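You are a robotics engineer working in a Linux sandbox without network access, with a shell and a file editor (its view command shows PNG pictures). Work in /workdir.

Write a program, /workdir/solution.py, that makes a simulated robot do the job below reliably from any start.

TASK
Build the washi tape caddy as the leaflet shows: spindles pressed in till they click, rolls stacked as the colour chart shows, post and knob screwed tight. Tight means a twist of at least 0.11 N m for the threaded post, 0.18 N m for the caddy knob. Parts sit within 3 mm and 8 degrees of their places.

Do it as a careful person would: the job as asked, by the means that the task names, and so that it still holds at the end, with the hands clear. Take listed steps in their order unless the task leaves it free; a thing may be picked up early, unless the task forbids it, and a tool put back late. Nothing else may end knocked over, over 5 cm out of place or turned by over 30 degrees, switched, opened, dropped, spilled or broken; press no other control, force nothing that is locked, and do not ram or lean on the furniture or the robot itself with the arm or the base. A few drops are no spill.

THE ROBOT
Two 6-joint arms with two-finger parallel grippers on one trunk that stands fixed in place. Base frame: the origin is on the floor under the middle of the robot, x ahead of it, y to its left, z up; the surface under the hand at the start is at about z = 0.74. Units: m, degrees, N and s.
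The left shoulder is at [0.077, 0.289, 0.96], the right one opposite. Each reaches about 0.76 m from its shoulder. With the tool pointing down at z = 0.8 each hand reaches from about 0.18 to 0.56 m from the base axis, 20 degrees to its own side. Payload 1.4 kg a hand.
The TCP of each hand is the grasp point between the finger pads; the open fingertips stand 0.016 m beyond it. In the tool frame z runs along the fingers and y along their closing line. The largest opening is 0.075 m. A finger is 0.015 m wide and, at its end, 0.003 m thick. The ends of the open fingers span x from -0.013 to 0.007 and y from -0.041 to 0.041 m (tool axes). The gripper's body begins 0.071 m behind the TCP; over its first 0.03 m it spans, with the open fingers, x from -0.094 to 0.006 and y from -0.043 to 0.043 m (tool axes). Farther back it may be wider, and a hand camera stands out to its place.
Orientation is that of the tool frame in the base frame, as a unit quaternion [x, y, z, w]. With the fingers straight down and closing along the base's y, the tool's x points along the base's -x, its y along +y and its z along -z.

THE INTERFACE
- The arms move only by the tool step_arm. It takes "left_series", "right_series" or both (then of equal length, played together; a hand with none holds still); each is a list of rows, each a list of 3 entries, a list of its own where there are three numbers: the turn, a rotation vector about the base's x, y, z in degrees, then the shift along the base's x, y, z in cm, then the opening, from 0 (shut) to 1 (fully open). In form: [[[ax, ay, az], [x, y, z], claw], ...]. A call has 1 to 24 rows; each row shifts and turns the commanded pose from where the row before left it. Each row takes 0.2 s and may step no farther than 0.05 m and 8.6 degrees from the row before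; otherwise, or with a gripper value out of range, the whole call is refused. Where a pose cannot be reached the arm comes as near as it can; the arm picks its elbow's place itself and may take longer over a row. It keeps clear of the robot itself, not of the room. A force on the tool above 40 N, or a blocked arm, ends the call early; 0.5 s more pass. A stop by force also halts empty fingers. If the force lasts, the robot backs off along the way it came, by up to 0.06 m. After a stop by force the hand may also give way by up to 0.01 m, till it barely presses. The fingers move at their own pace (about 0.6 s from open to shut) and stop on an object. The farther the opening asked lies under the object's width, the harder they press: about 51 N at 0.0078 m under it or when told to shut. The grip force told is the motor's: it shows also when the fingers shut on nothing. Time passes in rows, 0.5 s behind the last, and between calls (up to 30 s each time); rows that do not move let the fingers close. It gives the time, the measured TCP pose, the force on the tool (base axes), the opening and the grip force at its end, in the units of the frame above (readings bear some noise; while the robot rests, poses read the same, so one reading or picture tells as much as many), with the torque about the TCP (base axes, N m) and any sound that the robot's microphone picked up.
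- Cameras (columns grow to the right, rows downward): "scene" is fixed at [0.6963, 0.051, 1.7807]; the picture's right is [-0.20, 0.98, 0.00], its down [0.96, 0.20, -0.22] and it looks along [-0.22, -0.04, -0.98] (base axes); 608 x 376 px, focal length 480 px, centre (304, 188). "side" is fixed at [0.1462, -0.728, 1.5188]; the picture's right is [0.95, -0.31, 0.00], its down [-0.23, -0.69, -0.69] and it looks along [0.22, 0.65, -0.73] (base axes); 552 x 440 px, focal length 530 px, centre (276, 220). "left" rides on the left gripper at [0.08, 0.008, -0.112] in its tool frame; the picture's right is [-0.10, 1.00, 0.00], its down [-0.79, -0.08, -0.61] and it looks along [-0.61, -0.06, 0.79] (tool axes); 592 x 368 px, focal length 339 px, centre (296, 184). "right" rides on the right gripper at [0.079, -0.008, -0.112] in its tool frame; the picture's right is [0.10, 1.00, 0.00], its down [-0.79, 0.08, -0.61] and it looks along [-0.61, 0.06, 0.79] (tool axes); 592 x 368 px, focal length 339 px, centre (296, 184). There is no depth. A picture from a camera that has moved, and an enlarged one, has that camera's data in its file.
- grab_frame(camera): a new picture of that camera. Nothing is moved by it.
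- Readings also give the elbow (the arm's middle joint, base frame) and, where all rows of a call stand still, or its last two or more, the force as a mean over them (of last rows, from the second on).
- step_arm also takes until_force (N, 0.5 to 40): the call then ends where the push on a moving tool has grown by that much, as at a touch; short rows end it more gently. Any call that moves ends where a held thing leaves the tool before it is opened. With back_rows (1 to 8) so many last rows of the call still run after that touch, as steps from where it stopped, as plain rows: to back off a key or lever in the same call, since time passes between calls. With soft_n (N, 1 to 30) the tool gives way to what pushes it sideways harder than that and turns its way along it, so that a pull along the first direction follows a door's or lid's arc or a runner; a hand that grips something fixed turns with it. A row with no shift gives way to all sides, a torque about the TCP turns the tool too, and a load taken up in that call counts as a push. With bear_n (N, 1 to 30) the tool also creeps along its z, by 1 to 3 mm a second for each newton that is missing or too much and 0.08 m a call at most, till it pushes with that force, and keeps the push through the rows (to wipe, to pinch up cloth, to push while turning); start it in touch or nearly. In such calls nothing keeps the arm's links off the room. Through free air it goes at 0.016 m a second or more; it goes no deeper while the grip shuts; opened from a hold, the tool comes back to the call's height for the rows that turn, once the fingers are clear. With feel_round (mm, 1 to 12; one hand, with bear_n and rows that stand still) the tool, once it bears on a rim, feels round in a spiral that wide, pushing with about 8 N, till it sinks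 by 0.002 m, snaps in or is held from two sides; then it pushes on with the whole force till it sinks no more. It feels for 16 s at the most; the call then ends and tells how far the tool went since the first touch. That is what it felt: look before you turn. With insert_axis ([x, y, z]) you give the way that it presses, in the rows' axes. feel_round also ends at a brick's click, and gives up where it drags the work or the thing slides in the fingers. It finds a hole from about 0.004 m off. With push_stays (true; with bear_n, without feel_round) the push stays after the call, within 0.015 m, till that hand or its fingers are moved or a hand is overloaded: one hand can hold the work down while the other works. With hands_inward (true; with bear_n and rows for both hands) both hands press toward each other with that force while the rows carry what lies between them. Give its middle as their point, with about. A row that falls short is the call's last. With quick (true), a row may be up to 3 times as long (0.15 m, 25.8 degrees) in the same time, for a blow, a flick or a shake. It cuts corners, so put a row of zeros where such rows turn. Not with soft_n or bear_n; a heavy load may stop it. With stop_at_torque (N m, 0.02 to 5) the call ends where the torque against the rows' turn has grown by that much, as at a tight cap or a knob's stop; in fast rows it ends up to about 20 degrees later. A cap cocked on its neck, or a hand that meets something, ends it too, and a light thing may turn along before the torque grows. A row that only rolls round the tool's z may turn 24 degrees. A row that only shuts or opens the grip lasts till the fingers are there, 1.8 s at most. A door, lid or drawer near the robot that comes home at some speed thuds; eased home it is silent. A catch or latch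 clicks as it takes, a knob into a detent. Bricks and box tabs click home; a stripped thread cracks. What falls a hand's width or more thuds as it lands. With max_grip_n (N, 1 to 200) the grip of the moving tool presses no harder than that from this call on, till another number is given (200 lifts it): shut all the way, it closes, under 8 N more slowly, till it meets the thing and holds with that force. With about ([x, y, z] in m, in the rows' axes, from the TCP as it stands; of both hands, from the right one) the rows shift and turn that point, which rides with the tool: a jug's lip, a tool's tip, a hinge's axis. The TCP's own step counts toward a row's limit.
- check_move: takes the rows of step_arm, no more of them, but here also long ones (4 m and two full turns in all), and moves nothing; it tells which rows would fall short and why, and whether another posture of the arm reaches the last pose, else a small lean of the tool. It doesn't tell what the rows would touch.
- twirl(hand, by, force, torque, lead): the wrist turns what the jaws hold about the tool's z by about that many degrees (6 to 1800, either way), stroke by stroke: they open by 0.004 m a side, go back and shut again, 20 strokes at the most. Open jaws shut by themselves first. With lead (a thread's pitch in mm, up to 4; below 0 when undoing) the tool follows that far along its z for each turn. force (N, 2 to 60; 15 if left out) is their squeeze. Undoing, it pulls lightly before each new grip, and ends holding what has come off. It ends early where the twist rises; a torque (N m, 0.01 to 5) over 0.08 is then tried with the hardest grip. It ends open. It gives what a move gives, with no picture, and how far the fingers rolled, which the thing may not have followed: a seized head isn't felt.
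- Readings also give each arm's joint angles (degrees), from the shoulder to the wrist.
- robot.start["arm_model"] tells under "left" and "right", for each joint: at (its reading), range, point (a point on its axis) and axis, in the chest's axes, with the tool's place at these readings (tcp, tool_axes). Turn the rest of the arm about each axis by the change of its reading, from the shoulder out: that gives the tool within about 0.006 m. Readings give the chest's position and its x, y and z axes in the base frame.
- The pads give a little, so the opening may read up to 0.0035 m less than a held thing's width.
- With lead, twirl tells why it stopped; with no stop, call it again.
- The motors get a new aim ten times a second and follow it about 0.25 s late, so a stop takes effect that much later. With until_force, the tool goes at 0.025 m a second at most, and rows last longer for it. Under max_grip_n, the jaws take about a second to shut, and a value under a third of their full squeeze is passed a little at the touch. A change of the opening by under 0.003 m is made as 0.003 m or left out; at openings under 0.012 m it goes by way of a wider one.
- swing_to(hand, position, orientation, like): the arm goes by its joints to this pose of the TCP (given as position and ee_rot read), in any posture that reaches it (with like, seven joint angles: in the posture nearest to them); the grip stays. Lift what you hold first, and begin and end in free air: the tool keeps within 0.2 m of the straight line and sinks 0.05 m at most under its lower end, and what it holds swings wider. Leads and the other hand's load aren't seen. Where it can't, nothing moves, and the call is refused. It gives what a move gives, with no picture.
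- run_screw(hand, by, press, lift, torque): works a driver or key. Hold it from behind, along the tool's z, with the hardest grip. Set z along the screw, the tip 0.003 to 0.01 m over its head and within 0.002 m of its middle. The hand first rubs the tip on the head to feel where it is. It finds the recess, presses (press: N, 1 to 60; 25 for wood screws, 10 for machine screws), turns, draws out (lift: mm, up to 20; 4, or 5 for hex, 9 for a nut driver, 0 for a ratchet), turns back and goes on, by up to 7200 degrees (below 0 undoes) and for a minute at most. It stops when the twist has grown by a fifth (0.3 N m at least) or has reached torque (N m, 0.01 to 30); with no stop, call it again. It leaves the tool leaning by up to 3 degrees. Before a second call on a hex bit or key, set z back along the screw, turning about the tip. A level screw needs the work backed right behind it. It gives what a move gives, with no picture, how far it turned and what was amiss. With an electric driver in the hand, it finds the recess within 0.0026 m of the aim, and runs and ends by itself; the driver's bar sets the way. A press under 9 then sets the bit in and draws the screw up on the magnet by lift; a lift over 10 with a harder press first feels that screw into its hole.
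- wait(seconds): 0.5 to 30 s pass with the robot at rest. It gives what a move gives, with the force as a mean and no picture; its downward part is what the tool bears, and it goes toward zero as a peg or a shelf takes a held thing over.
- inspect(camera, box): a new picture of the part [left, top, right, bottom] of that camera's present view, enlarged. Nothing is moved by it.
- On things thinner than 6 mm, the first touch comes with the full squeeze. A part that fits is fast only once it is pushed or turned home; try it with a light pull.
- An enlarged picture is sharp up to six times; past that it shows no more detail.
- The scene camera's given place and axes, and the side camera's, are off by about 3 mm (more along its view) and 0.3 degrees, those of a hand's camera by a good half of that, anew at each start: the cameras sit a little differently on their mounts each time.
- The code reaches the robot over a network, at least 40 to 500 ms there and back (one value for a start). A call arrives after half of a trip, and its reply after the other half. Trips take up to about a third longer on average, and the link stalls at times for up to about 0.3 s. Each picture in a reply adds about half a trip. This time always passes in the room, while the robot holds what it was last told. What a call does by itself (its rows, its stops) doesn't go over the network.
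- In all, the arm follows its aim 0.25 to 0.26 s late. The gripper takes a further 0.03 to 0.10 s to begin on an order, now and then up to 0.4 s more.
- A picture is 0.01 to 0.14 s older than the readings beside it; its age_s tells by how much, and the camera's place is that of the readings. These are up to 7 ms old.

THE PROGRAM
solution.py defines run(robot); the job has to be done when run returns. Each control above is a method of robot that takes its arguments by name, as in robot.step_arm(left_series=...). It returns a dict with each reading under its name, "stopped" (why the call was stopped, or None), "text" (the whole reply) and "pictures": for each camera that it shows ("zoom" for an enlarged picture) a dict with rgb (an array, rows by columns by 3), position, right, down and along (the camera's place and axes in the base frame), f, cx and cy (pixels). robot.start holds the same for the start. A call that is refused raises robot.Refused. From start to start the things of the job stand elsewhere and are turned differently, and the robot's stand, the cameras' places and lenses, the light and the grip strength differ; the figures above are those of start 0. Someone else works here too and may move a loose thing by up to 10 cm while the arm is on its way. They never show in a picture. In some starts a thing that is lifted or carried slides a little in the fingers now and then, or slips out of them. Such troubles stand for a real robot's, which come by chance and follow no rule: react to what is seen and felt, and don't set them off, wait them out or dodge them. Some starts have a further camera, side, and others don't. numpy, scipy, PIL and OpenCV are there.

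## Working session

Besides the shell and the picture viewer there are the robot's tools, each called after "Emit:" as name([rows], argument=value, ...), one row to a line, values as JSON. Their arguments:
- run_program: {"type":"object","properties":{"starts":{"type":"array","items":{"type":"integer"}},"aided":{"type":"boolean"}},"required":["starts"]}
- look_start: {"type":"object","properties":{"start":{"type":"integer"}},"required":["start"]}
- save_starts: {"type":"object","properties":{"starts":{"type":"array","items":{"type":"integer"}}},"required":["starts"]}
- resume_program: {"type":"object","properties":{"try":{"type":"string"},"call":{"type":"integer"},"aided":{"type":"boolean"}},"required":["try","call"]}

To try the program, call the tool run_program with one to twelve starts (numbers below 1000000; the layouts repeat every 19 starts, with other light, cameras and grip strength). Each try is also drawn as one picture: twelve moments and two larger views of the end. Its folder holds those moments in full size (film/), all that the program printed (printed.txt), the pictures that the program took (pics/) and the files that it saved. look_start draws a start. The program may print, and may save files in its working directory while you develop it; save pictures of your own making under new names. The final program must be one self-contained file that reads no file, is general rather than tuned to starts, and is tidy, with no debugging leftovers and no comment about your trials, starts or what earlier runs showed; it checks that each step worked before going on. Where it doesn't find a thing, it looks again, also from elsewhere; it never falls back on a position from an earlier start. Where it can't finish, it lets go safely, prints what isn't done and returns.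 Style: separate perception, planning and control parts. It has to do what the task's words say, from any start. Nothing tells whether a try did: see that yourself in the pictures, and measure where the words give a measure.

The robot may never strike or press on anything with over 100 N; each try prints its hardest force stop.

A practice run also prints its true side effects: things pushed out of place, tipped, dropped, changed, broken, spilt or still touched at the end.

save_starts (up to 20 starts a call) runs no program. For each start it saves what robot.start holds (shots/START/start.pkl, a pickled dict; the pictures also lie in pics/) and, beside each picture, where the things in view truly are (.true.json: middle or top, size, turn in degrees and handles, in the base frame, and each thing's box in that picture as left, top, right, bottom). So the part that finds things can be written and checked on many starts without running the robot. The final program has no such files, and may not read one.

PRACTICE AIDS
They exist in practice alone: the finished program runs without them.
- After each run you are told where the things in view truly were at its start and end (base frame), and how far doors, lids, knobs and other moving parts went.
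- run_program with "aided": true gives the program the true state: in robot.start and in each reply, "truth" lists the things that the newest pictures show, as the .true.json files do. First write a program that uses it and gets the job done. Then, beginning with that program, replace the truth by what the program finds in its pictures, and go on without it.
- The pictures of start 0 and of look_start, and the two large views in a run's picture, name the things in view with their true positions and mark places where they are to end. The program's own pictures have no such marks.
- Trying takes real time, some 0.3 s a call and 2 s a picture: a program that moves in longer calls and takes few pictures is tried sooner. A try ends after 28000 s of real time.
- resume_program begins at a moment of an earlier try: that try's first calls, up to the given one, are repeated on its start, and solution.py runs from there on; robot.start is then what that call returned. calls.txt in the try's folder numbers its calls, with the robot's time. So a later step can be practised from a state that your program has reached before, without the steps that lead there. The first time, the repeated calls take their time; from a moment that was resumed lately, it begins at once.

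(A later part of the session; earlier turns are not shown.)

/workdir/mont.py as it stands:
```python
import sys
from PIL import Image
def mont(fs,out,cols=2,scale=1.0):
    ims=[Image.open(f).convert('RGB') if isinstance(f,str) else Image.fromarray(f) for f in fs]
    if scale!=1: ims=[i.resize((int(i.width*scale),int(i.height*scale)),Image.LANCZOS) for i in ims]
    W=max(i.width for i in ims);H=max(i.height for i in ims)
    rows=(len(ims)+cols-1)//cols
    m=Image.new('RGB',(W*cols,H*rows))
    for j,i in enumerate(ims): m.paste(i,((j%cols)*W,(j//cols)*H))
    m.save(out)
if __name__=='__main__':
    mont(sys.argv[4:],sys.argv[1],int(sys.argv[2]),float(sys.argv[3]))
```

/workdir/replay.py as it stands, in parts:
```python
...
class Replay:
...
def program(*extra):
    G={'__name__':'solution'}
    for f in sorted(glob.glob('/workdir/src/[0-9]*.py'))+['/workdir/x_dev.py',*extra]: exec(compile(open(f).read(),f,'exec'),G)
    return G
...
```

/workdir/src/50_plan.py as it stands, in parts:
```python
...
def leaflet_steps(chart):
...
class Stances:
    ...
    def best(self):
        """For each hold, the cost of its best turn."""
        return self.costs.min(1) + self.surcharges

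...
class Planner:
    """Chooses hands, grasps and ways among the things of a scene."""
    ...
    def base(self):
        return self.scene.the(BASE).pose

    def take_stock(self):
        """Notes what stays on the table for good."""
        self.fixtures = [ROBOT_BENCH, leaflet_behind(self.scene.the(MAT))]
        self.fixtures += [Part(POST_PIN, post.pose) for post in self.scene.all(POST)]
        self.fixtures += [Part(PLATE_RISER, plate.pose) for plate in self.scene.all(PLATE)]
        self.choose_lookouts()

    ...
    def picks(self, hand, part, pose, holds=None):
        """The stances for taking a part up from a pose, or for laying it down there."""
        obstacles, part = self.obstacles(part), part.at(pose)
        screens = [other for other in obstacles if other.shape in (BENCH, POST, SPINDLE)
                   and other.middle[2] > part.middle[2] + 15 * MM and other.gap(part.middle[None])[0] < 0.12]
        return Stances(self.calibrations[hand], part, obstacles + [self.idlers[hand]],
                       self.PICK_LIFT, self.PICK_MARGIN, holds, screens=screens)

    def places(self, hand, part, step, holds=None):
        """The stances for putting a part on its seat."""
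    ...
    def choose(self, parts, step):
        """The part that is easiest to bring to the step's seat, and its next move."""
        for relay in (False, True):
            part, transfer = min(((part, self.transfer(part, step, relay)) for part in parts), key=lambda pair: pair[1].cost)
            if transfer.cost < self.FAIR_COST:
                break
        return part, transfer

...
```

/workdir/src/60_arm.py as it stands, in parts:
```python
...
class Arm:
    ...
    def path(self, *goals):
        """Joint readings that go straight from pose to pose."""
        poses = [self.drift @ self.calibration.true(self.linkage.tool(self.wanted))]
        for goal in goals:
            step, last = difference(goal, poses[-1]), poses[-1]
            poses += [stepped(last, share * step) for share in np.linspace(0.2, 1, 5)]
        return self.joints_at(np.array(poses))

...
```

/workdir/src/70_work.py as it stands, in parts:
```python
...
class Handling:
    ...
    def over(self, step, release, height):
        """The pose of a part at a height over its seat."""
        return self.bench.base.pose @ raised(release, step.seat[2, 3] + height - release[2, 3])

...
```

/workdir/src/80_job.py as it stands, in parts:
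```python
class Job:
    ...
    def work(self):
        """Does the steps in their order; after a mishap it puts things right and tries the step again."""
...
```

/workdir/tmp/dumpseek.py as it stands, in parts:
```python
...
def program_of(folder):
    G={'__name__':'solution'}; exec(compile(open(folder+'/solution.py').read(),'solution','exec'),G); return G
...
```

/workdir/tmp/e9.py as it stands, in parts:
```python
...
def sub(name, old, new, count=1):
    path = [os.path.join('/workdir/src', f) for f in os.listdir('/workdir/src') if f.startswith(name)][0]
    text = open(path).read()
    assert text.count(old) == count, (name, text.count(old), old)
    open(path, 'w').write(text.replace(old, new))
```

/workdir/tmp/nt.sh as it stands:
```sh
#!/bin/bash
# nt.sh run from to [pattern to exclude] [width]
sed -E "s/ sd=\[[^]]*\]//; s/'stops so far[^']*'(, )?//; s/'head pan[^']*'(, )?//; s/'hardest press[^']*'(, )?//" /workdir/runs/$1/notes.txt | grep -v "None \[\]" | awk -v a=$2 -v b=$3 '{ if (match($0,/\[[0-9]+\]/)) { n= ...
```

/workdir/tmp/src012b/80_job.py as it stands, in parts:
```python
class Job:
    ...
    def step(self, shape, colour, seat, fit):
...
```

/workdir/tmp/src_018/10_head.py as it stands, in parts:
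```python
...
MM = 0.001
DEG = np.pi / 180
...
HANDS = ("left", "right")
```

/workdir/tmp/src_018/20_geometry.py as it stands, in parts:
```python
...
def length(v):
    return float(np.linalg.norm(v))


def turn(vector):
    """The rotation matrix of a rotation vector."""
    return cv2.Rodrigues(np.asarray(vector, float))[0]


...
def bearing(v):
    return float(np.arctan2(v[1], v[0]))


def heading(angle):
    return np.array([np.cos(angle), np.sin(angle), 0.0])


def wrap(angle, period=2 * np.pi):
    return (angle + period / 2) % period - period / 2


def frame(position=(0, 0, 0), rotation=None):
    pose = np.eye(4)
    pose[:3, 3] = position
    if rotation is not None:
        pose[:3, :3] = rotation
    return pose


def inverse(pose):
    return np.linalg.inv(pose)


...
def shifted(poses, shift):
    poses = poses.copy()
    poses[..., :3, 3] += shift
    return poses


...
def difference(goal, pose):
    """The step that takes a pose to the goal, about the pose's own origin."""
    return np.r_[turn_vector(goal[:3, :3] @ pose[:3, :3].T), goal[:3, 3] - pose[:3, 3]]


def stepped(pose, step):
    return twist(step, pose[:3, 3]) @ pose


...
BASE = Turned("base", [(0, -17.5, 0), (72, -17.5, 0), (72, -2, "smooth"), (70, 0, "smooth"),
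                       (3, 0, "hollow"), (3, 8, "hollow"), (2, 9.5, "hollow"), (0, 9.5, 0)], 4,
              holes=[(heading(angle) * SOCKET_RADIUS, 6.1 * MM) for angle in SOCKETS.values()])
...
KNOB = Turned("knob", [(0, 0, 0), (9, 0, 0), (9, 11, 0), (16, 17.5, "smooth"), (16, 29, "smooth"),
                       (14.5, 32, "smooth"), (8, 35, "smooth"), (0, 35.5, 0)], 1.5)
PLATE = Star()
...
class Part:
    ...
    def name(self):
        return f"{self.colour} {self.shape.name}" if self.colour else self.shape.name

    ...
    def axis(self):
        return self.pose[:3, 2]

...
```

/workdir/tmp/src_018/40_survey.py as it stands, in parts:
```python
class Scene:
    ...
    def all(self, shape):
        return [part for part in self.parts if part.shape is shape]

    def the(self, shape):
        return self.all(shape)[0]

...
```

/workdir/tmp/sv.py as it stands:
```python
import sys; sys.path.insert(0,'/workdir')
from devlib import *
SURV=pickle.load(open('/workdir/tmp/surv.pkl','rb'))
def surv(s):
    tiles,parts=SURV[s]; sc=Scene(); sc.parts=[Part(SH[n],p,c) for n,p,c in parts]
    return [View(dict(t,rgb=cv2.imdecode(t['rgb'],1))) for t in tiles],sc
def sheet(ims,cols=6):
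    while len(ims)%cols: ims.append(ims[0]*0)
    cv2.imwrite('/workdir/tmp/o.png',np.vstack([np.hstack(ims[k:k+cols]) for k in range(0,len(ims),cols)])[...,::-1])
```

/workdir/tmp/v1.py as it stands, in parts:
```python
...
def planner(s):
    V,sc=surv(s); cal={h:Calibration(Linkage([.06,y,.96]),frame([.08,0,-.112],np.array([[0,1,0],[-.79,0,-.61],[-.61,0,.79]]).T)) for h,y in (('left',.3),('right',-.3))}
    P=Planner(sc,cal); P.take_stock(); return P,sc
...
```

```bash
cd /workdir && cat tmp/ov.py; cat replay.py; cat tmp/pics.py; sed -n 1,281p src/30_fit.py | grep -n "def \|class " 
```

```text
"""ov.py folder ck call... : overlays of the state after see_held / see_seated at these calls (run's own program)"""
import sys; sys.path.insert(0,'/workdir'); sys.path.insert(0,'/workdir/tmp')
from dumpseek import *
Refused=Replay.Refused
folder='runs/'+sys.argv[1]; G=program_of(folder); np.set_printoptions(precision=2,suppress=True,linewidth=200)
want=list(map(int,sys.argv[3:])); ims=[]
W=G['Workbench']; bv=W.both_views; sh=W.see_held; last={}
def both(B,arm,part): last['v']=bv(B,arm,part); return last['v']
def held(B,arm,whole=False):
    try: sh(B,arm,whole)
    finally:
      if G['REC'].n in want:
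        p=arm.held; print(G['REC'].n,'pads in part',G['apply'](G['inverse'](arm.grip),[0,0,.009])*1000,'axis in tool',arm.grip[:3,2],'axis',p.axis)
        for v in last['v'][::-1]:
            im=v.rgb.copy(); px=v.project(G['bounds']([p],.012)); lo,hi=px.min(0).clip(0),np.minimum(px.max(0),v.size); s=min(420/(hi[1]-lo[1]),420/(hi[0]-lo[0]))
            im=cv2.warpAffine(im,np.array([[s,0,-lo[0]*s+s/2-.5],[0,s,-lo[1]*s+s/2-.5]]),(400,420),flags=cv2.INTER_CUBIC)
            for parts,col in (([p],(0,255,255)),(B.assembly,(255,255,0))):
                rows=G['visible_edges'](parts,v.eye,B.blockers(*parts))
                for u in (v.project(rows[:,:3])-lo)*s: cv2.circle(im,(int(u[0]),int(u[1])),1,col,-1)
            cv2.putText(im,str(G['REC'].n),(4,16),0,.55,(255,0,0),2); ims.append(im)
W.both_views=both; W.see_held=held
R=Replay(folder,stop=max(want)+1); G['REC']=G['Rec'](R); J=G['load'](folder+f'/ck_{sys.argv[2]}.pkl'); R.k=G['REC'].n
try: J.work()
except End as e: print(e)
cv2.imwrite('/workdir/tmp/o.png',np.vstack([np.hstack(ims[0::2]),np.hstack(ims[1::2])])[...,::-1])
"""usage: from replay import *; G=program('x_1.py'); play(G,'runs/009_start0')"""
import os; os.environ['OMP_NUM_THREADS']='1'; os.environ['OPENBLAS_NUM_THREADS']='1'
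import glob,pickle,cv2,numpy as np,sys
from mont import mont
def unpack(r): return dict(r,pictures={k:dict(p,rgb=cv2.imdecode(p['rgb'],1)) for k,p in r['pictures'].items()})
class End(BaseException): pass
Refused=type("Refused",(Exception,),{})
class Replay:
    replay=True; Refused=Refused
    def __init__(s,folder,skip=0,stop=10**9): s.log=pickle.load(open(folder+'/record.pkl','rb')); s.k=skip; s.stop=stop; s.start=unpack(s.log[0][2])
    def __getattr__(s,name):
        def f(**a):
            s.k+=1
            if s.k>=min(len(s.log),s.stop): raise End('end of record')
            if s.log[s.k][0]!=name and {name,s.log[s.k][0]}!={'inspect','grab_frame'}: raise End(f'diverged at {s.k}: {name} vs {s.log[s.k][0]}')
            r=unpack(s.log[s.k][2])
            if r['pictures']: p=list(r['pictures'].values())[0]; r['pictures']={'zoom':p,a['camera']:p}
            return r
        return f
def program(*extra):
    G={'__name__':'solution'}
    for f in sorted(glob.glob('/workdir/src/[0-9]*.py'))+['/workdir/x_dev.py',*extra]: exec(compile(open(f).read(),f,'exec'),G)
    return G
def watch(G):
    """records every edge fit as (call, view copy, parts after, blockers, fit)"""
    fits=[]; inner=G['fit_edges']
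    def fe(parts,views,pivot,doubt,reach,blockers=(),start=None):
        f=inner(parts,views,pivot,doubt,reach,blockers,start); import copy
        fits.append((G['REC'].n,[copy.copy(v) for v in views],[p.at(f.motion@p.pose) for p in parts],[copy.copy(b) for b in blockers],f)); return f
    G['fit_edges']=fe; return fits
def overlay(G,item,k=0):
    n,views,parts,blockers,f=item; v=views[k]; im=v.rgb.copy(); rows=G['visible_edges'](parts,v.eye,blockers); rows=rows[v.shows(rows[:,:3])]
    for u in v.project(rows[:,:3]): cv2.circle(im,(int(u[0]),int(u[1])),1,(0,255,255),-1)
    cv2.putText(im,f'{n} {parts[0].name} {f.support:.2f}',(4,16),0,.55,(255,0,0),2); return im
def play(G,folder,**k):
    try: G['run'](Replay(folder,**k))
    except End as e: print(e)
import sys,os; sys.path.insert(0,'/workdir')
from replay import *
ims=[]; cols=2
if os.path.exists('/workdir/tmp/o.png'): os.remove('/workdir/tmp/o.png')
for a in sys.argv[1:]:
    if not a.isdigit(): log=pickle.load(open('/workdir/runs/'+a.split('/')[-1]+'/record.pkl','rb')); tag=a.split('start')[-1]; continue
    k=int(a)
    while not log[k][2]['pictures']: k-=1
    r=unpack(log[k][2]); im=list(r['pictures'].values())[0]['rgb'].copy(); cv2.putText(im,f'{tag}: {k} {log[k][1]["camera"]}',(4,18),0,.6,(255,0,0),2); ims.append(cv2.resize(im,(592,368)))
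while len(ims)%2: ims.append(ims[0]*0)
cv2.imwrite('/workdir/tmp/o.png',np.vstack([np.hstack(ims[k:k+2]) for k in range(0,len(ims),2)])[...,::-1])
5:class View:
10:    def __init__(self, picture, pose=None):
18:    def told_pose(picture):
23:    def eye(self):
26:    def local(self, points):
29:    def project(self, points):
33:    def shows(self, points, border=3):
38:    def slop(self, place):
43:    def onto_level(self, points, height):
48:    def tones(self, pixels, blur):
60:    def colours(self, points):
64:def sample(image, pixels):
70:def visible_edges(parts, eye, blockers=()):
84:def exposure(part, eye, blockers):
89:def picture_normals(view, rows):
98:class EdgeSearch:
104:    def __init__(self, view, rows, reach):
129:    def match(self, motion, softness):
139:    def slopes(self, points, pivot):
147:class Fit:
150:    def __init__(self, motion, pivot, covariance, support, seen):
155:    def merit(self):
160:def spread(turns, shifts, axes=None):
167:def fit_edges(parts, views, pivot, doubt, reach, blockers=(), start=None):
207:def edge_field(tones, faint):
213:def thinned(rows, count):
217:class EdgeMap:
222:    def __init__(self, view, place, grain, blockers):
236:    def scores(self, parts, motions):
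248:def shifts_within(reach, step, *axes):
257:def turns_within(reach, step, axis, pivot):
263:def seek_edges(parts, views, pivot, doubt, grain, blockers, shifts, turns=(np.eye(4),)):
```

```bash
cd /workdir && sed -n 95,281p src/30_fit.py; tmp/nt.sh 016_start33 664 676 "" 200; tmp/nt.sh 016_start37 846 858 "" 200
```

```text
    return pixels, normals * np.where((normals * outward).sum(1) < 0, -1, 1)[:, None]


class EdgeSearch:
    """Looks across each expected edge of one view for the edges that are really there."""

    STEPS = 12
    CLEAR_CONTRAST = 0.12

    def __init__(self, view, rows, reach):
        self.view, self.points = view, rows[:, :3]
        pixels, self.normals = picture_normals(view, rows)
        self.scale = view.focal / view.local(self.points)[:, 2]
        self.span = max(reach * float(np.median(self.scale)), 2.5)
        step = self.span / self.STEPS
        blur = max(0.7 * step, 0.8)
        gap = max(int(round(blur / step)), 1)
        offsets = np.arange(-self.STEPS - gap - 1, self.STEPS + gap + 2) * step
        lines = pixels[:, None] + offsets[None, :, None] * self.normals[:, None]
        sideways = 1.5 * blur * np.c_[-self.normals[:, 1], self.normals[:, 0]][:, None]
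        before, centre, after = np.split(view.tones(np.concatenate([lines - sideways, lines, lines + sideways]), blur), 3)
        profile = (before + centre + after) / 3
        change = (profile[:, 2 * gap:] - profile[:, :-2 * gap]) * blur / (gap * step)
        strength = np.linalg.norm(change, axis=2)
        strength *= np.where(change.sum(2) * rows[:, 9:] < 0, 0.3, 1)
        askew = np.linalg.norm(after - before, axis=2)[:, gap + 1:-gap - 1] / 1.5
        low, mid, high = strength[:, :-2], strength[:, 1:-1], strength[:, 2:]
        peak = (mid > low) & (mid >= high)
        fraction = np.where(peak, (high - low) / np.maximum(2 * (2 * mid - low - high), 1e-9), 0)
        self.offsets = offsets[gap + 1:-gap - 1] + fraction * step
        clear = mid ** 2 / (mid ** 2 + self.CLEAR_CONTRAST ** 2 + 2 * askew ** 2)
        self.merits = peak * clear * np.sqrt(mid / (mid.max(1, keepdims=True) + 1e-9))
        self.pixels = pixels

    def match(self, motion, softness):
        """For the points after a motion: how far each is from its best edge, and that edge's merit."""
        points = apply(motion, self.points)
        moved = ((self.view.project(points) - self.pixels) * self.normals).sum(1)
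        misses = self.offsets - moved[:, None]
        width = max(softness * self.span, 0.7)
        merits = self.merits / (1 + (misses / width) ** 2) ** 2
        best = np.arange(len(points)), merits.argmax(1)
        return points, misses[best] / self.scale, merits[best]

    def slopes(self, points, pivot):
        """How each point moves across its edge, per turn about the pivot and per shift."""
        local = self.view.local(points)
        inward = -(self.normals * local[:, :2]).sum(1) / local[:, 2]
        across = np.c_[self.normals, inward] @ self.view.pose[:3, :3].T
        return np.c_[np.cross(points - pivot, across), across]


class Fit:
    """The motion that lays some parts onto their edges in the views, and how well it does."""

    def __init__(self, motion, pivot, covariance, support, seen):
        self.motion, self.pivot, self.covariance = motion, pivot, covariance
        self.support, self.seen = support, seen

    @property
    def merit(self):
        """For choosing between fits: how far the support is from being chance."""
        return (self.support - EdgeMap.CHANCE) * np.sqrt(self.seen)


def spread(turns, shifts, axes=None):
    """A covariance of turns (degrees) and shifts (MM), about and along the columns of axes."""
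    sigma = np.r_[np.broadcast_to(turns, 3) * DEG, np.broadcast_to(shifts, 3) * MM]
    axes = np.kron(np.eye(2), np.eye(3) if axes is None else axes)
    return axes @ np.diag(sigma ** 2) @ axes.T


def fit_edges(parts, views, pivot, doubt, reach, blockers=(), start=None):
    """Moves the parts together till their edges lie on those of the pictures.

    doubt is the covariance of that motion beforehand, reach how far off an edge may be.
    Where the views come from different cameras, each may see the parts a little aside.
    """
    weight, step = np.linalg.inv(doubt), np.zeros(6) if start is None else np.array(start, float)
    eyes = [view.eye.tobytes() for view in views]
    slops, asides = [view.slop(pivot) * (len(set(eyes)) > 1) for view in views], np.zeros((len(views), 6))
    reaches = [reach]
    while reaches[-1] > 0.9 * MM:
        reaches.append(reaches[-1] / 2)
    for reach in reaches:
        searches, sights = {}, {}
        for k, (view, eye) in enumerate(zip(views, eyes)):
            motion = twist(step + asides[k], pivot)
            if eye not in sights:
                sights[eye] = visible_edges([part.at(motion @ part.pose) for part in parts], view.eye, blockers)
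            rows = sights[eye][view.shows(sights[eye][:, :3])]
            if len(rows) > 4:
                searches[k] = EdgeSearch(view, rows, reach), inverse(motion)
        if not searches:
            return Fit(twist(step, pivot), pivot, doubt, 0.0, 0)
        seen = sum(len(search.points) for search, _ in searches.values())
        for softness in (0.6, 0.45, 0.3, 0.3):
            normals, pulls, support = np.zeros((len(views), 6, 6)), np.zeros((len(views), 6)), 0.0
            for k, (search, origin) in searches.items():
                points, misses, merits = search.match(twist(step + asides[k], pivot) @ origin, softness)
                slopes = search.slopes(points, pivot + step[3:])
                noise = (0.08 * MM) ** 2 + (0.35 / search.scale) ** 2 + (0.12 * reach) ** 2
                weighted = slopes.T * merits / noise * min(1, 60 / seen)
                trust = np.linalg.inv(np.eye(6) + weighted @ slopes @ slops[k])
                normals[k], pulls[k] = trust @ weighted @ slopes, trust @ weighted @ (misses + slopes @ asides[k])
                support += np.minimum(2 * merits, 1).sum() / seen
            covariance = np.linalg.inv(weight + normals.sum(0))
            change = covariance @ (pulls.sum(0) - weight @ step)
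            step, asides = step + change, np.einsum("kij,kj->ki", slops, pulls - normals @ change)
    return Fit(twist(step, pivot), pivot + step[3:], covariance, support, seen)


def edge_field(tones, faint):
    """Each pixel's edge as a complex number: near 1 in size if clear, its angle twice the normal's."""
    slope = cv2.Sobel(tones, cv2.CV_32F, 0, 1) / 8 + 1j * cv2.Sobel(tones, cv2.CV_32F, 1, 0) / 8
    return ((slope ** 2).sum(2) / ((abs(slope) ** 2).sum(2) + faint ** 2)).astype(np.complex64)


def thinned(rows, count):
    return rows[np.linspace(0, len(rows) - 1, min(len(rows), count)).astype(int)]


class EdgeMap:
    """The edges of one view at a coarse grain, for trying very many poses of some parts."""

    CHANCE = 0.15

    def __init__(self, view, place, grain, blockers):
        """What the blockers hide of things as far away as place is left out."""
        depth = view.local(place)[2]
        self.view, self.stride = view, max(grain * view.focal / depth, 1.0)
        spots = np.stack(np.meshgrid(*(np.arange(self.stride / 2, side, self.stride) for side in view.size)), -1)
        coarse = spots[::2, ::2]
        points = apply(view.pose, depth * np.dstack([(coarse - view.centre) / view.focal, np.ones(coarse.shape[:2])]))
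        hidden = np.zeros(coarse.shape[:2], bool)
        for blocker in blockers:
            hidden |= blocker.hides(points.reshape(-1, 3), view.eye).reshape(hidden.shape)
        shown = ~np.kron(hidden, np.ones((2, 2), bool))[:len(spots), :spots.shape[1]]
        self.shown = np.pad(shown, 1)
        self.field = np.pad(edge_field(view.tones(spots, 1.1 * self.stride), 0.04) * shown, 1)

    def scores(self, parts, motions):
        """For each of some small motions of the parts, how many of their edge points meet an edge."""
        rows = thinned(visible_edges(parts, self.view.eye), 300)
        _, normals = picture_normals(self.view, rows)
        moves = (inverse(self.view.pose) @ motions).astype(np.float32)
        local = moves[:, :3, :3] @ rows[:, :3].T.astype(np.float32) + moves[:, :3, 3:]
        pixels = self.view.focal * local[:, :2] / np.maximum(local[:, 2:], 1e-3) + self.view.centre[:, None]
        column, row = (np.clip(pixels[:, k] / self.stride + 1, 0, self.field.shape[1 - k] - 1).astype(int) for k in (0, 1))
        weights = ((normals[:, 1] - 1j * normals[:, 0]) ** 2).astype(np.complex64)
        return (self.field[row, column] @ weights).real - self.CHANCE * self.shown[row, column].sum(1)


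def shifts_within(reach, step, *axes):
    """A grid of shifts along some axes, as motions."""
    counts = np.arange(-round(reach / step), round(reach / step) + 1)
    shifts = np.array(list(itertools.product(counts * step, repeat=len(axes)))) @ np.array(axes)
    motions = np.tile(np.eye(4), (len(shifts), 1, 1))
    motions[:, :3, 3] = shifts
    return motions[np.linalg.norm(shifts, axis=1) < reach + step / 2]


def turns_within(reach, step, axis, pivot):
    """Turns about one axis through a pivot, as motions."""
    counts = np.arange(-round(reach / step), round(reach / step) + 1)
    return [twist(np.r_[axis * count * step, 0, 0, 0], pivot) for count in counts]


def seek_edges(parts, views, pivot, doubt, grain, blockers, shifts, turns=(np.eye(4),)):
    """Like fit_edges, for parts that may be off by any of the turns and then any of the shifts."""
    maps = [EdgeMap(view, pivot, grain, blockers) for view in views]
    scores = np.array([sum(edges.scores([part.at(motion @ part.pose) for part in parts], shifts) for edges in maps)
                       for motion in turns])
    marks = bounds(parts, 0.0)
    places = np.array([shifts[:, :3, :3] @ apply(motion, marks).T + shifts[:, :3, 3:] for motion in turns])
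    fits, least = [], scores.max() - 0.4 * abs(scores.max())
    while len(fits) < 3 and scores.max() >= least:
        best = np.unravel_index(scores.argmax(), scores.shape)
        scores[np.linalg.norm(places - places[best], axis=2).max(-1) < 3.5 * grain] = -np.inf
        motion = shifts[best[1]] @ turns[best[0]]
        fit = fit_edges([part.at(motion @ part.pose) for part in parts], views, apply(motion, pivot), doubt,
                        2 * grain, blockers)
        fit.motion = fit.motion @ motion
        fits.append(fit)
    return max(fits, key=lambda fit: fit.merit)


[664] follow sup=0.54/1094 d=[-0. 0. 0. 0.12 0.19 -0. ]
[665] held sup=0.65/487 d=[ 0.45 4.75 0.07 -1.01 0. 0.73] wide 0.8257 11.01 8.971
[665] peck 3 before [-0.32 -3.78 -0.45 0.05 -0.02 2.92] after [ 0. 5.08 0.73 -0.14 0.43 0.36] aside [0. 0.] [-0.5, -0.4, 4.5]
[667] follow sup=0.53/1116 d=[ 0. -0. 0.03 0.03 0.17 -0. ]
[668] held sup=0.67/495 d=[ 0.15 3.61 -0.05 -0.21 -0.05 0.25] wide 1.505 11.62 3.981
[668] peck 4 before [-0. -5.08 -0.73 0.14 -0.43 3.14] after [ 0.17 3.35 0.35 -0.02 0.63 1.55] aside [-1.74 -0.24] [0.3, -0.1, 3.8]
[670] follow sup=0.53/1100 d=[ 0. 0. -0.06 0.04 0. -0. ]
[671] held sup=0.65/488 d=[ 0.38 4.85 0.08 -0.32 0.13 0.54] wide 0.2094 11.15 6.594
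[671] peck 5 before [-0.17 -3.35 -0.35 0.02 -0.63 1.95] after [ 0.53 5.43 0.64 -0.11 0.39 0.66] aside [ 1.44 -1.01] [-1.9, -0.7, 3.5]
 [672] None ['heard: pop']
[673] follow sup=0.52/1085 d=[ 0. -0. -0.06 0.15 0.13 -0. ]
[674] held sup=0.67/456 d=[ 0.57 6.18 0.11 -0.43 -0.12 0.48] wide 3.242 11.02 9.44
[674] peck 6 before [-0.53 -5.43 -0.64 0.11 -0.39 2.84] after [ 0.25 6.74 0.72 -0.05 -0.04 0.04] aside [-0. 0.] [-3.9, -0.4, 3.6]
[676] follow sup=0.53/1109 d=[ 0. -0. 0.02 0.41 0.16 -0. ]
[846] held sup=0.61/496 d=[ 0.1 6.65 0.07 1.3 0.19 -0.33] wide 0.3605 10.32 9.578
[846] peck 4 before [ 0.89 -7.18 -0.8 1.56 0.41 3.3 ] after [ 0.01 6.51 0.23 -0.73 -0.18 -0.16] aside [-1.74 -0.24] [-7.9, -5.2, 6.1]
[848] follow sup=0.54/1089 d=[-0. -0. 0.31 0.32 0.41 0.02]
[849] held sup=0.64/489 d=[-0.2 6.97 -0.16 1.55 0.04 -0.31] wide 1.095 10.78 9.232
[849] peck 5 before [-0.01 -6.51 -0.23 0.73 0.18 3.66] after [-0.17 7.53 0.4 0.09 -0.6 -0.4 ] aside [ 1.44 -1.01] [-3.5, -1.1, 9.0]
[851] follow sup=0.51/1079 d=[-0. -0. 0.4 0.9 -0.22 0.01]
[852] held sup=0.62/371 d=[ 1.18 6.1 -0.69 0.48 -0.17 0.53] wide 0.7612 9.059 11.14
[852] peck 6 before [ 0.17 -7.53 -0.4 -0.09 0.6 3.9 ] after [ 0.42 6.53 -0.57 0.23 -0.24 -0.31] aside [-0. 0.] [-7.9, -3.4, 8.5]
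 [853] None ['heard: pop']
[854] follow sup=0.50/1068 d=[-0. -0. 0.47 1.23 -0.33 0.02]
[855] held sup=0.68/319 d=[-0.16 7.88 -0.09 0.41 0.47 -0.76] wide 0.3073 9.482 9.686
[855] peck 7 before [-0.42 -6.53 0.57 -0.23 0.24 3.81] after [-0.69 7.39 -0.98 0.34 -0.07 -0.03] aside [-0.91 -1.51] [-7.1, -2.9, 9.4]
[857] follow sup=0.50/1059 d=[-0. -0. 3.38 6.49 -0.93 0.01]
[858] held sup=0.58/375 d=[-0.46 5.01 -0.37 1.01 0.17 0.21] wide 0.945 8.373 9.026
[858] peck 8 before [ 0.69 -7.39 0.98 -0.34 0.07 3.53] after [-0.62 4.1 -2.42 -0.02 1.05 0.67] aside [1.69 0.49] [-6.6, -3.4, 7.4]
[858] MISHAP the plate does not go on
[858] STEP plate 1406
```

```bash
cd /workdir && cat > tmp/sp1.py <<'EOF'
"""sp1.py folder ck last: spindle heights seen at each final check"""
import sys; sys.path.insert(0,'/workdir'); sys.path.insert(0,'/workdir/tmp')
from dumpseek import *
Refused=Replay.Refused
folder='runs/'+sys.argv[1]; G=program_of(folder); np.set_printoptions(precision=2,suppress=True,linewidth=200)
W=G['Workbench']; ss=W.see_seated
steps=G['leaflet_steps']({k: [] for k in G['SOCKETS']})
def seated(B,part,step,views):
    r=ss(B,part,step,views)
    out=[]
    for sp,st in zip(B.assembly[2:5],steps[1:4]):
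        pose=sp.pose.copy(); h=ss(B,sp,st,views); a=sp.axis.copy(); sp.pose=pose
        out.append(f'{h*1000:6.2f}')
    print(G['REC'].n,step.name.ljust(14),len(views),*out); return r
W.see_seated=seated
R=Replay(folder,stop=int(sys.argv[3])); G['REC']=G['Rec'](R); J=G['load'](folder+f'/ck_{sys.argv[2]}.pkl'); R.k=G['REC'].n
try: J.work()
except End as e: print(e)
EOF
python tmp/sp1.py 018_start40 4 900 2>&1 | tail -32; python tmp/pics.py 018_start40 319 320 349 350
```

```text
681 knob           1   1.48   0.32   3.59
686 knob           1   1.45   0.30   3.70
691 knob           1   5.12   0.29   3.63
696 knob           1   5.07   0.27   3.58
701 knob           1   1.42   0.30   3.52
706 knob           1   1.39   0.36   3.55
711 knob           1   1.42   0.35   3.58
716 knob           1   1.43   0.38   3.50
721 knob           1   1.43   0.40   3.81
726 knob           1   1.53   0.48   3.68
731 knob           1   1.50   0.42   3.59
736 knob           1   1.58   0.55   3.74
741 knob           1   5.14   0.61   3.80
746 knob           1   1.55   0.64   3.90
751 knob           1   5.16   0.58   3.87
756 knob           1   1.54   0.61   3.75
761 knob           1   5.02   0.91   3.62
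766 knob           1   5.05    inf   3.50
771 knob           1   1.58   0.59   4.05
776 knob           1   1.40   0.84   3.63
781 knob           1   1.55    inf   3.66
786 knob           1   5.14   2.85   3.61
791 knob           1   5.25   2.79   3.63
796 knob           1   1.73   0.58   3.91
801 knob           1   5.33   0.65   3.86
806 knob           1   5.39   0.61   3.74
811 knob           1   5.38   0.63   3.74
816 knob           1   1.75    inf   3.77
821 knob           1   5.25   0.69   3.72
826 knob           1   4.36   0.65   4.07
831 knob           1   4.28    inf   3.73
838 knob           2    inf   1.63   3.83
```

View /workdir/tmp/o.png

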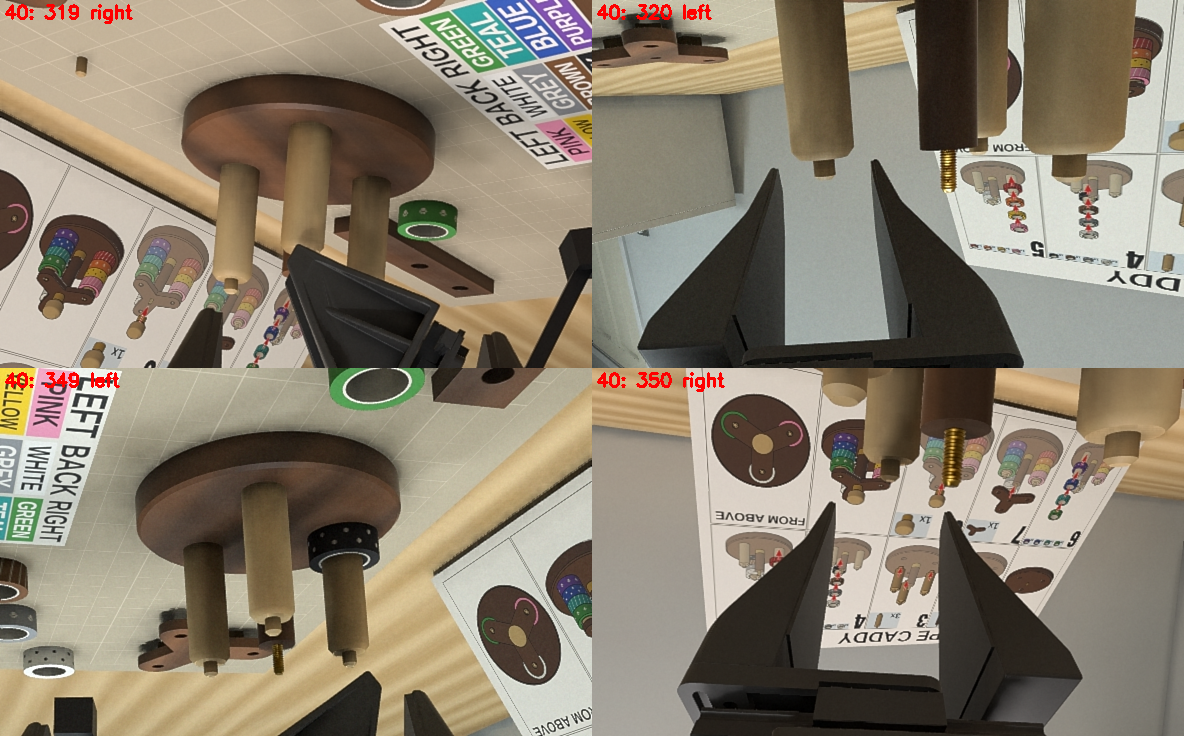

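```bash
cd /workdir && python tmp/sp1.py 018_start40 3 682 2>&1 | head -22; python tmp/sp1.py 018_start52 3 482 2>&1 | head -16
```

```text
right spindle: the spindle sits badly in the hand
320 right spindle  2   0.40   0.10
350 black roll     2   1.53   0.15   0.36
369 brown roll     2   0.87   0.22   0.26
387 grey roll      2   0.83   0.08   0.28
404 white roll     2   0.88   0.19   0.28
421 red roll       2   1.51   0.60   0.43
453 orange roll    2   1.76   0.55   0.33
473 yellow roll    2   1.52  -0.32   0.39
503 pink roll      2   1.63  -2.13   0.48
522 purple roll    2   1.63   0.17  -0.50
540 blue roll      2   1.62   0.26   0.22
558 teal roll      2   1.41   0.40   0.21
589 green roll     2   1.33   0.28  -1.39
621 plate          2   1.54   1.90    inf
646 knob           1   1.57   0.35   3.75
651 knob           1   1.63   0.30   3.89
656 knob           1   1.59   0.32   3.89
661 knob           1   1.51   0.31   3.85
666 knob           1   1.48   0.34   3.73
671 knob           1   1.44   0.36   3.72
676 knob           1   1.43   0.26   3.72
233 right spindle  2   0.10  -1.33
253 black roll     2   0.66   0.03  -0.28
271 brown roll     2   0.27  -0.03   0.15
289 grey roll      2   0.25   0.02   1.30
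306 white roll     2  -0.37   0.16   1.58
324 red roll       2   0.81  -0.80   0.02
345 orange roll    2  -0.52  -0.30  -0.01
364 yellow roll    2   0.28  -0.25   0.11
382 pink roll      2  -0.70  -0.08  -0.42
399 purple roll    2  -0.55   0.95   0.12
417 blue roll      2  -0.32   0.77  -0.28
437 teal roll      2  -0.34   0.58  -0.34
457 green roll     2  -0.46   0.43   0.93
end of record
```

```bash
cd /workdir; cat tmp/v1.py; cat tmp/e9.py; grep -h " pick " runs/018_*/notes.txt | awk '{for(i=1;i<=NF;i++) if($i=="left"||$i=="right"){c=$(i+1); if(c>5) print $0; break}}' | cut -c1-50 | tr '\n' ';'
```

```text
from sv import *
np.set_printoptions(precision=2,suppress=True,linewidth=200)
def planner(s):
    V,sc=surv(s); cal={h:Calibration(Linkage([.06,y,.96]),frame([.08,0,-.112],np.array([[0,1,0],[-.79,0,-.61],[-.61,0,.79]]).T)) for h,y in (('left',.3),('right',-.3))}
    P=Planner(sc,cal); P.take_stock(); return P,sc
if __name__=='__main__':
  chart={'back':['black','brown','grey','white'],'left':['red','orange','yellow','pink'],'right':['purple','blue','teal','green']}
  for s in (9,28,32,37,34):
    P,sc=planner(s); steps=leaflet_steps(chart)
    for p in sc.parts:
        if p.middle[0]<.215 and p.shape in GRASPS:
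            step=next(t for t in steps if t.shape is p.shape and t.colour==p.colour)
            _,T=P.choose([p],step); eye=(raised(T.pick,.045)@Linkage.CAMERA)[:3]
            print(s,p.name,p.middle*100,T.hand,round(T.cost,1),T.stop is not None,'lean',round(angle_between(T.pick[:3,2],-Z)/DEG),'eye',eye*100,'exp bench',round(exposure(p,eye,[ROBOT_BENCH]),2),'grip',round(exposure(p,eye,[Gripper(raised(T.pick,.045),.052)]),2))
import os
def sub(name, old, new, count=1):
    path = [os.path.join('/workdir/src', f) for f in os.listdir('/workdir/src') if f.startswith(name)][0]
    text = open(path).read()
    assert text.count(old) == count, (name, text.count(old), old)
    open(path, 'w').write(text.replace(old, new))
[206] pick spindle left 5.371 sup=0.90/114 d=[ 0.0;[312] pick spindle left 5.068 sup=0.96/114 d=[-0.0;[155] pick spindle left 5.33 sup=0.89/165 d=[-0.16;[322] pick black roll left 17.42 sup=0.93/151 d=[ ;[333] pick black roll right 15.92 sup=0.97/151 d=[;[352] pick brown roll right 6.978 sup=0.96/133 d=[;[371] pick grey roll right 5.569 sup=0.97/148 d=[-;[591] pick plate right 11.58 sup=0.81/142 d=[-0.43;[602] pick plate right 6.074 sup=0.66/289 d=[-0.23;[184] pick spindle left 9.562 sup=0.88/182 d=[ 0.1;[225] pick spindle left 6.167 sup=0.92/110 d=[ 0.0;[368] pick orange roll left 12.08 sup=1.00/91 d=[-;[622] pick plate left 7.846 sup=0.91/172 d=[-0.29 ;[299] pick white roll right 5.13 sup=0.91/148 d=[-;[246] pick black roll left 7.221 sup=0.16/152 d=[ ;[207] pick spindle left 5.965 sup=0.74/180 d=[-0.2;[343] pick red roll left 8.688 sup=0.90/126 d=[ 0.;[435] pick blue roll right 17.86 sup=0.99/117 d=[ ;[453] pick blue roll right 17.73 sup=0.98/96 d=[-0;[507] pick blue roll right 33.47 sup=0.90/88 d=[-1;[529] pick blue roll right 18.63 sup=0.88/95 d=[ 0;[199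] pick spindle left 5.872 sup=0.83/119 d=[ 0.1;[505] pick knob right 6.085 sup=0.80/81 d=[ 0.03  ;
```

```bash
cd /workdir/tmp && cat sv.py | head -30; cat > ea1.py <<'EOF'
from e9 import sub
sub('70', '''            aside = 1.1 * step.play * heading(pecks * 137 * DEG) * (pecks > 2 and pecks % 3 > 0)
            above, below = (shifted(self.over(step, release, entries[0] + rise), aside - bias) @ inverse(arm.grip)
                            for rise in (self.PECK_RISE, -self.PECK_DEPTH))
''', '''            seeking = (0, 1, -1)[pecks % 3] * (pecks > 2)
            aside, swing = 1.1 * step.play * heading(pecks * 137 * DEG) * abs(seeking), seeking * step.swing
            above, below = (stepped(self.over(step, release, entries[0] + rise), np.r_[Z * swing, aside - bias])
                            @ inverse(arm.grip) for rise in (self.PECK_RISE, -self.PECK_DEPTH))
''')
sub('70', '''                bias += 0.5 * np.r_[error[:2] - aside[:2], 0]
''', '''                bias = (bias + error - aside) * [0.5, 0.5, 0]
''')
sub('70', '''        bench, part = self.bench, arm.held
        bench.link.clicked = False
        entries''', '''        bench, part, grip = self.bench, arm.held, arm.grip
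        bench.link.clicked = False
        entries''')
sub('70', '''            if pecks == self.PECKS or length(bench.base.pose[:3, 3] - home) > self.DRAG:
                break
''', '''            pivoted = length(difference(arm.grip, grip)[:3]) > self.PIVOT
            if pecks == self.PECKS or pivoted or length(bench.base.pose[:3, 3] - home) > self.DRAG:
                break
''')
sub('70', '''    PECKS, PECK_DEPTH, PECK_RISE, DRAG = 10, 5.5 * MM, 3.5 * MM, 10 * MM
''', '''    PECKS, PECK_DEPTH, PECK_RISE, DRAG, PIVOT = 10, 5.5 * MM, 3.5 * MM, 10 * MM, 10 * DEG
''')
sub('50', '''        self.bite = -0.5 * MM if shape is KNOB else 1.5 * MM
''', '''        self.bite, self.swing = -0.5 * MM if shape is KNOB else 1.5 * MM, 1.5 * DEG * (shape is PLATE)
''')
sub('50', '''    as far aside as its play, and then sinks past them by more than its bite. It counts as home
    where it is seen within the tolerance of its seat.
''', '''    as far aside as its play and as far turned as its swing, and then sinks past them by more
    than its bite. It counts as home where it is seen within the tolerance of its seat.
''')
EOF
python ea1.py; sed -n 1,95p ../src/20_geometry.py | grep -A8 "def stepped\|def difference\|def twist\|def shifted"
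cat > v2.py <<'EOF'
from v1 import *
import sys,time
chart={'back':['black','brown','grey','white'],'left':['red','orange','yellow','pink'],'right':['purple','blue','teal','green']}
for s in map(int,sys.argv[1:]):
    t=time.time(); P,sc=planner(s); steps=leaflet_steps(chart); b=sc.the(BASE); b.pose=frame(b.pose[:3,3],turn(Z*wrap(bearing(b.pose[:3,0]),120*DEG))); done=[]; out=[]
    for step in steps:
        ch=[p for p in sc.all(step.shape) if p not in done and p.colour==step.colour]
        if not ch: out.append(f'[{step.name} missing]'); continue
        for k in range(4):
            p,T=P.choose(ch,step); ch=[p]
            if T.cost>5 or T.stop is not None:
                pk=min(P.picks(h,p,p.pose).best.min() for h in HANDS); pl=min(P.places(h,p,step).best.min() for h in HANDS)
                out.append(f'{step.name} {T.cost:.1f}{"R" if T.stop is not None else ""}({pk:.1f},{pl:.1f})' if T.cost>5 else f'{step.name} R')
            if T.stop is None: break
            p.pose=T.stop
        p.pose=b.pose@step.seat; done.append(p)
    print(s,s%19,b.pose[:2,3],'; '.join(out),f'{time.time()-t:.0f}s',flush=True)
EOF
(python v2.py 0 1 2 3 4 5 6 7 8 9 > v2a.txt 2>&1 &  python v2.py 29 30 31 32 33 34 35 36 37 > v2b.txt 2>&1; wait); cat v2a.txt v2b.txt
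```

```text
import sys; sys.path.insert(0,'/workdir')
from devlib import *
SURV=pickle.load(open('/workdir/tmp/surv.pkl','rb'))
def surv(s):
    tiles,parts=SURV[s]; sc=Scene(); sc.parts=[Part(SH[n],p,c) for n,p,c in parts]
    return [View(dict(t,rgb=cv2.imdecode(t['rgb'],1))) for t in tiles],sc
def sheet(ims,cols=6):
    while len(ims)%cols: ims.append(ims[0]*0)
    cv2.imwrite('/workdir/tmp/o.png',np.vstack([np.hstack(ims[k:k+cols]) for k in range(0,len(ims),cols)])[...,::-1])
def shifted(poses, shift):
    poses = poses.copy()
    poses[..., :3, 3] += shift
    return poses


def twist(step, pivot):
    """The motion that turns by step[:3] about the pivot and then shifts by step[3:]."""
    rotation = turn(step[:3])
    return frame(pivot - rotation @ pivot + step[3:], rotation)


def difference(goal, pose):
    """The step that takes a pose to the goal, about the pose's own origin."""
    return np.r_[turn_vector(goal[:3, :3] @ pose[:3, :3].T), goal[:3, 3] - pose[:3, 3]]


def stepped(pose, step):
    return twist(step, pose[:3, 3]) @ pose


def around(angles):
    return np.stack([np.cos(angles), np.sin(angles), np.zeros_like(angles)], -1)


def edge_rows(points, tangents, outward, polarity=0):
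0 0 [ 0.53 -0.07] left spindle R; right spindle R; black roll R 21s
1 1 [0.49 0.03] [post missing]; right spindle R 19s
2 2 [ 0.63 -0.06] back spindle R; right spindle R; black roll 6.8R(0.7,3.4); black roll 5.3(0.3,3.4); green roll R 22s
3 3 [ 0.55 -0.07]  11s
4 4 [0.49 0.03] right spindle R 19s
5 5 [0.44 0.08] right spindle 6.1R(1.6,0.0); orange roll 9.7(8.2,0.4) 56s
6 6 [ 0.54 -0.07] right spindle 8.7R(4.8,0.0); black roll R 26s
7 7 [0.54 0.08]  10s
8 8 [ 0.59 -0.07] right spindle R; black roll 6.1R(2.9,1.8) 11s
9 9 [ 0.44 -0.02] left spindle R; [right spindle missing]; [red roll missing]; blue roll 12.2(10.7,0.5) 27s
29 10 [ 0.49 -0.07] left spindle R; right spindle R 35s
30 11 [ 0.54 -0.08] back spindle R; left spindle 5.3R(1.6,0.0); right spindle 11.3R(7.0,0.0); black roll R 80s
Traceback (most recent call last):
  File "/workdir/tmp/v2.py", line 5, in <module>
    t=time.time(); P,sc=planner(s); steps=leaflet_steps(chart); b=sc.the(BASE); b.pose=frame(b.pose[:3,3],turn(Z*wrap(bearing(b.pose[:3,0]),120*DEG))); done=[]; out=[]
                        ~~~~~~~^^^
  File "/workdir/tmp/v1.py", line 4, in planner
    V,sc=surv(s); cal={h:Calibration(Linkage([.06,y,.96]),frame([.08,0,-.112],np.array([[0,1,0],[-.79,0,-.61],[-.61,0,.79]]).T)) for h,y in (('left',.3),('right',-.3))}
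         ~~~~^^^
  File "/workdir/tmp/sv.py", line 5, in surv
    tiles,parts=SURV[s]; sc=Scene(); sc.parts=[Part(SH[n],p,c) for n,p,c in parts]
                ~~~~^^^
KeyError: 31
```

```bash
cd /workdir/tmp && cat > v3.py <<'EOF'
import sys,time; sys.path.insert(0,'/workdir')
from replay import *
G=program(); G['REC']=type('R',(),{'n':0})(); globals().update({k:v for k,v in G.items() if not k.startswith('__') and k not in ('load',)})
G['note']=lambda *a:None
def fresh(run,ck=0):
    J=G['load'](f'/workdir/runs/{run}/ck_{ck}.pkl'); sc=J.bench.scene
    P=Planner(sc,J.bench.planner.calibrations); P.take_stock(); return J,P,sc
chart={'back':['black','brown','grey','white'],'left':['red','orange','yellow','pink'],'right':['purple','blue','teal','green']}
if __name__=='__main__':
  for run in sys.argv[1:]:
    t=time.time(); J,P,sc=fresh(run); steps=leaflet_steps(chart); b=sc.the(BASE); done=[]; out=[]
    for step in steps:
        ch=[p for p in sc.all(step.shape) if p not in done and p.colour==step.colour]
        if not ch: out.append(f'[{step.name} missing]'); continue
        for k in range(4):
            p,T=P.choose(ch,step); ch=[p]
            if T.cost>5 or T.stop is not None:
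                pk=min(P.picks(h,p,p.pose).best.min() for h in HANDS); pl=min(P.places(h,p,step).best.min() for h in HANDS)
                out.append(f'{step.name} {T.cost:.1f}{"R" if T.stop is not None else ""}({pk:.1f},{pl:.1f})' if T.cost>5 else f'{step.name} R')
            if T.stop is None: break
            p.pose=T.stop
        p.pose=b.pose@step.seat; done.append(p)
    print(run,int(run.split('start')[1])%19,b.pose[:2,3],'; '.join(out),f'{time.time()-t:.0f}s',flush=True)
EOF
(python v3.py 016_start20 016_start22 016_start25 016_start28 016_start29 016_start30 016_start32 016_start34 016_start36 016_start37 > v2a.txt 2>&1 &  python v3.py 018_start31 018_start35 018_start47 018_start51 018_start52 018_start56 018_start46 018_start53 018_start40 018_start38 018_start45 018_start43 > v2b.txt 2>&1; wait); cat v2a.txt v2b.txt
```

```text
016_start20 1 [0.49 0.03] right spindle R 32s
016_start22 3 [ 0.55 -0.06] right spindle R 15s
016_start25 6 [ 0.54 -0.07] right spindle 7.4R(3.4,0.0); black roll R 26s
016_start28 9 [ 0.44 -0.03] left spindle R; right spindle R; blue roll 17.3(15.7,0.6) 57s
016_start29 10 [ 0.49 -0.07] left spindle R; right spindle R 32s
016_start30 11 [ 0.54 -0.08] back spindle R; left spindle 5.6R(1.9,0.0); right spindle 11.5R(7.2,0.0); black roll R 61s
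016_start32 13 [0.45 0.03] right spindle 5.1R(0.9,0.0); blue roll 32.0(30.2,0.6) 44s
016_start34 15 [0.44 0.07]  20s
016_start36 17 [ 0.54 -0.01] right spindle 6.3(2.8,0.0); black roll 5.5R(1.1,1.7); brown roll R 29s
016_start37 18 [ 0.44 -0.07] knob 13.9(10.8,0.0) 20s
018_start31 12 [ 0.54 -0.08] right spindle R; black roll R 23s
018_start35 16 [ 0.49 -0.07]  14s
018_start47 9 [ 0.43 -0.03] left spindle R; right spindle 6.1R(1.4,0.0); red roll 786.2(784.9,0.4); blue roll 17.8(16.4,0.6) 68s
018_start51 13 [0.44 0.02] blue roll 33.4(31.7,0.6) 22s
018_start52 14 [ 0.55 -0.12] right spindle 6.2R(1.6,0.0) 21s
018_start56 18 [ 0.43 -0.08] knob 16.3(13.2,0.0) 23s
018_start46 8 [ 0.59 -0.07] left spindle R; right spindle R; black roll 7.2R(3.8,2.0) 15s
018_start53 15 [0.43 0.07]  18s
018_start40 2 [ 0.64 -0.07] back spindle 5.5R(0.5,0.5); right spindle R; black roll 7.6R(0.7,4.0); black roll 6.1(0.8,4.0); orange roll R; pink roll R; green roll R; plate 10.1(0.3,0.7) 40s
018_start38 0 [ 0.54 -0.07] left spindle R; right spindle R 14s
018_start45 7 [0.54 0.09] brown roll R; white roll 5.0R(2.8,0.9) 13s
018_start43 5 [0.44 0.08] right spindle 6.5R(1.9,0.0); orange roll 11.8(10.3,0.5) 48s
```

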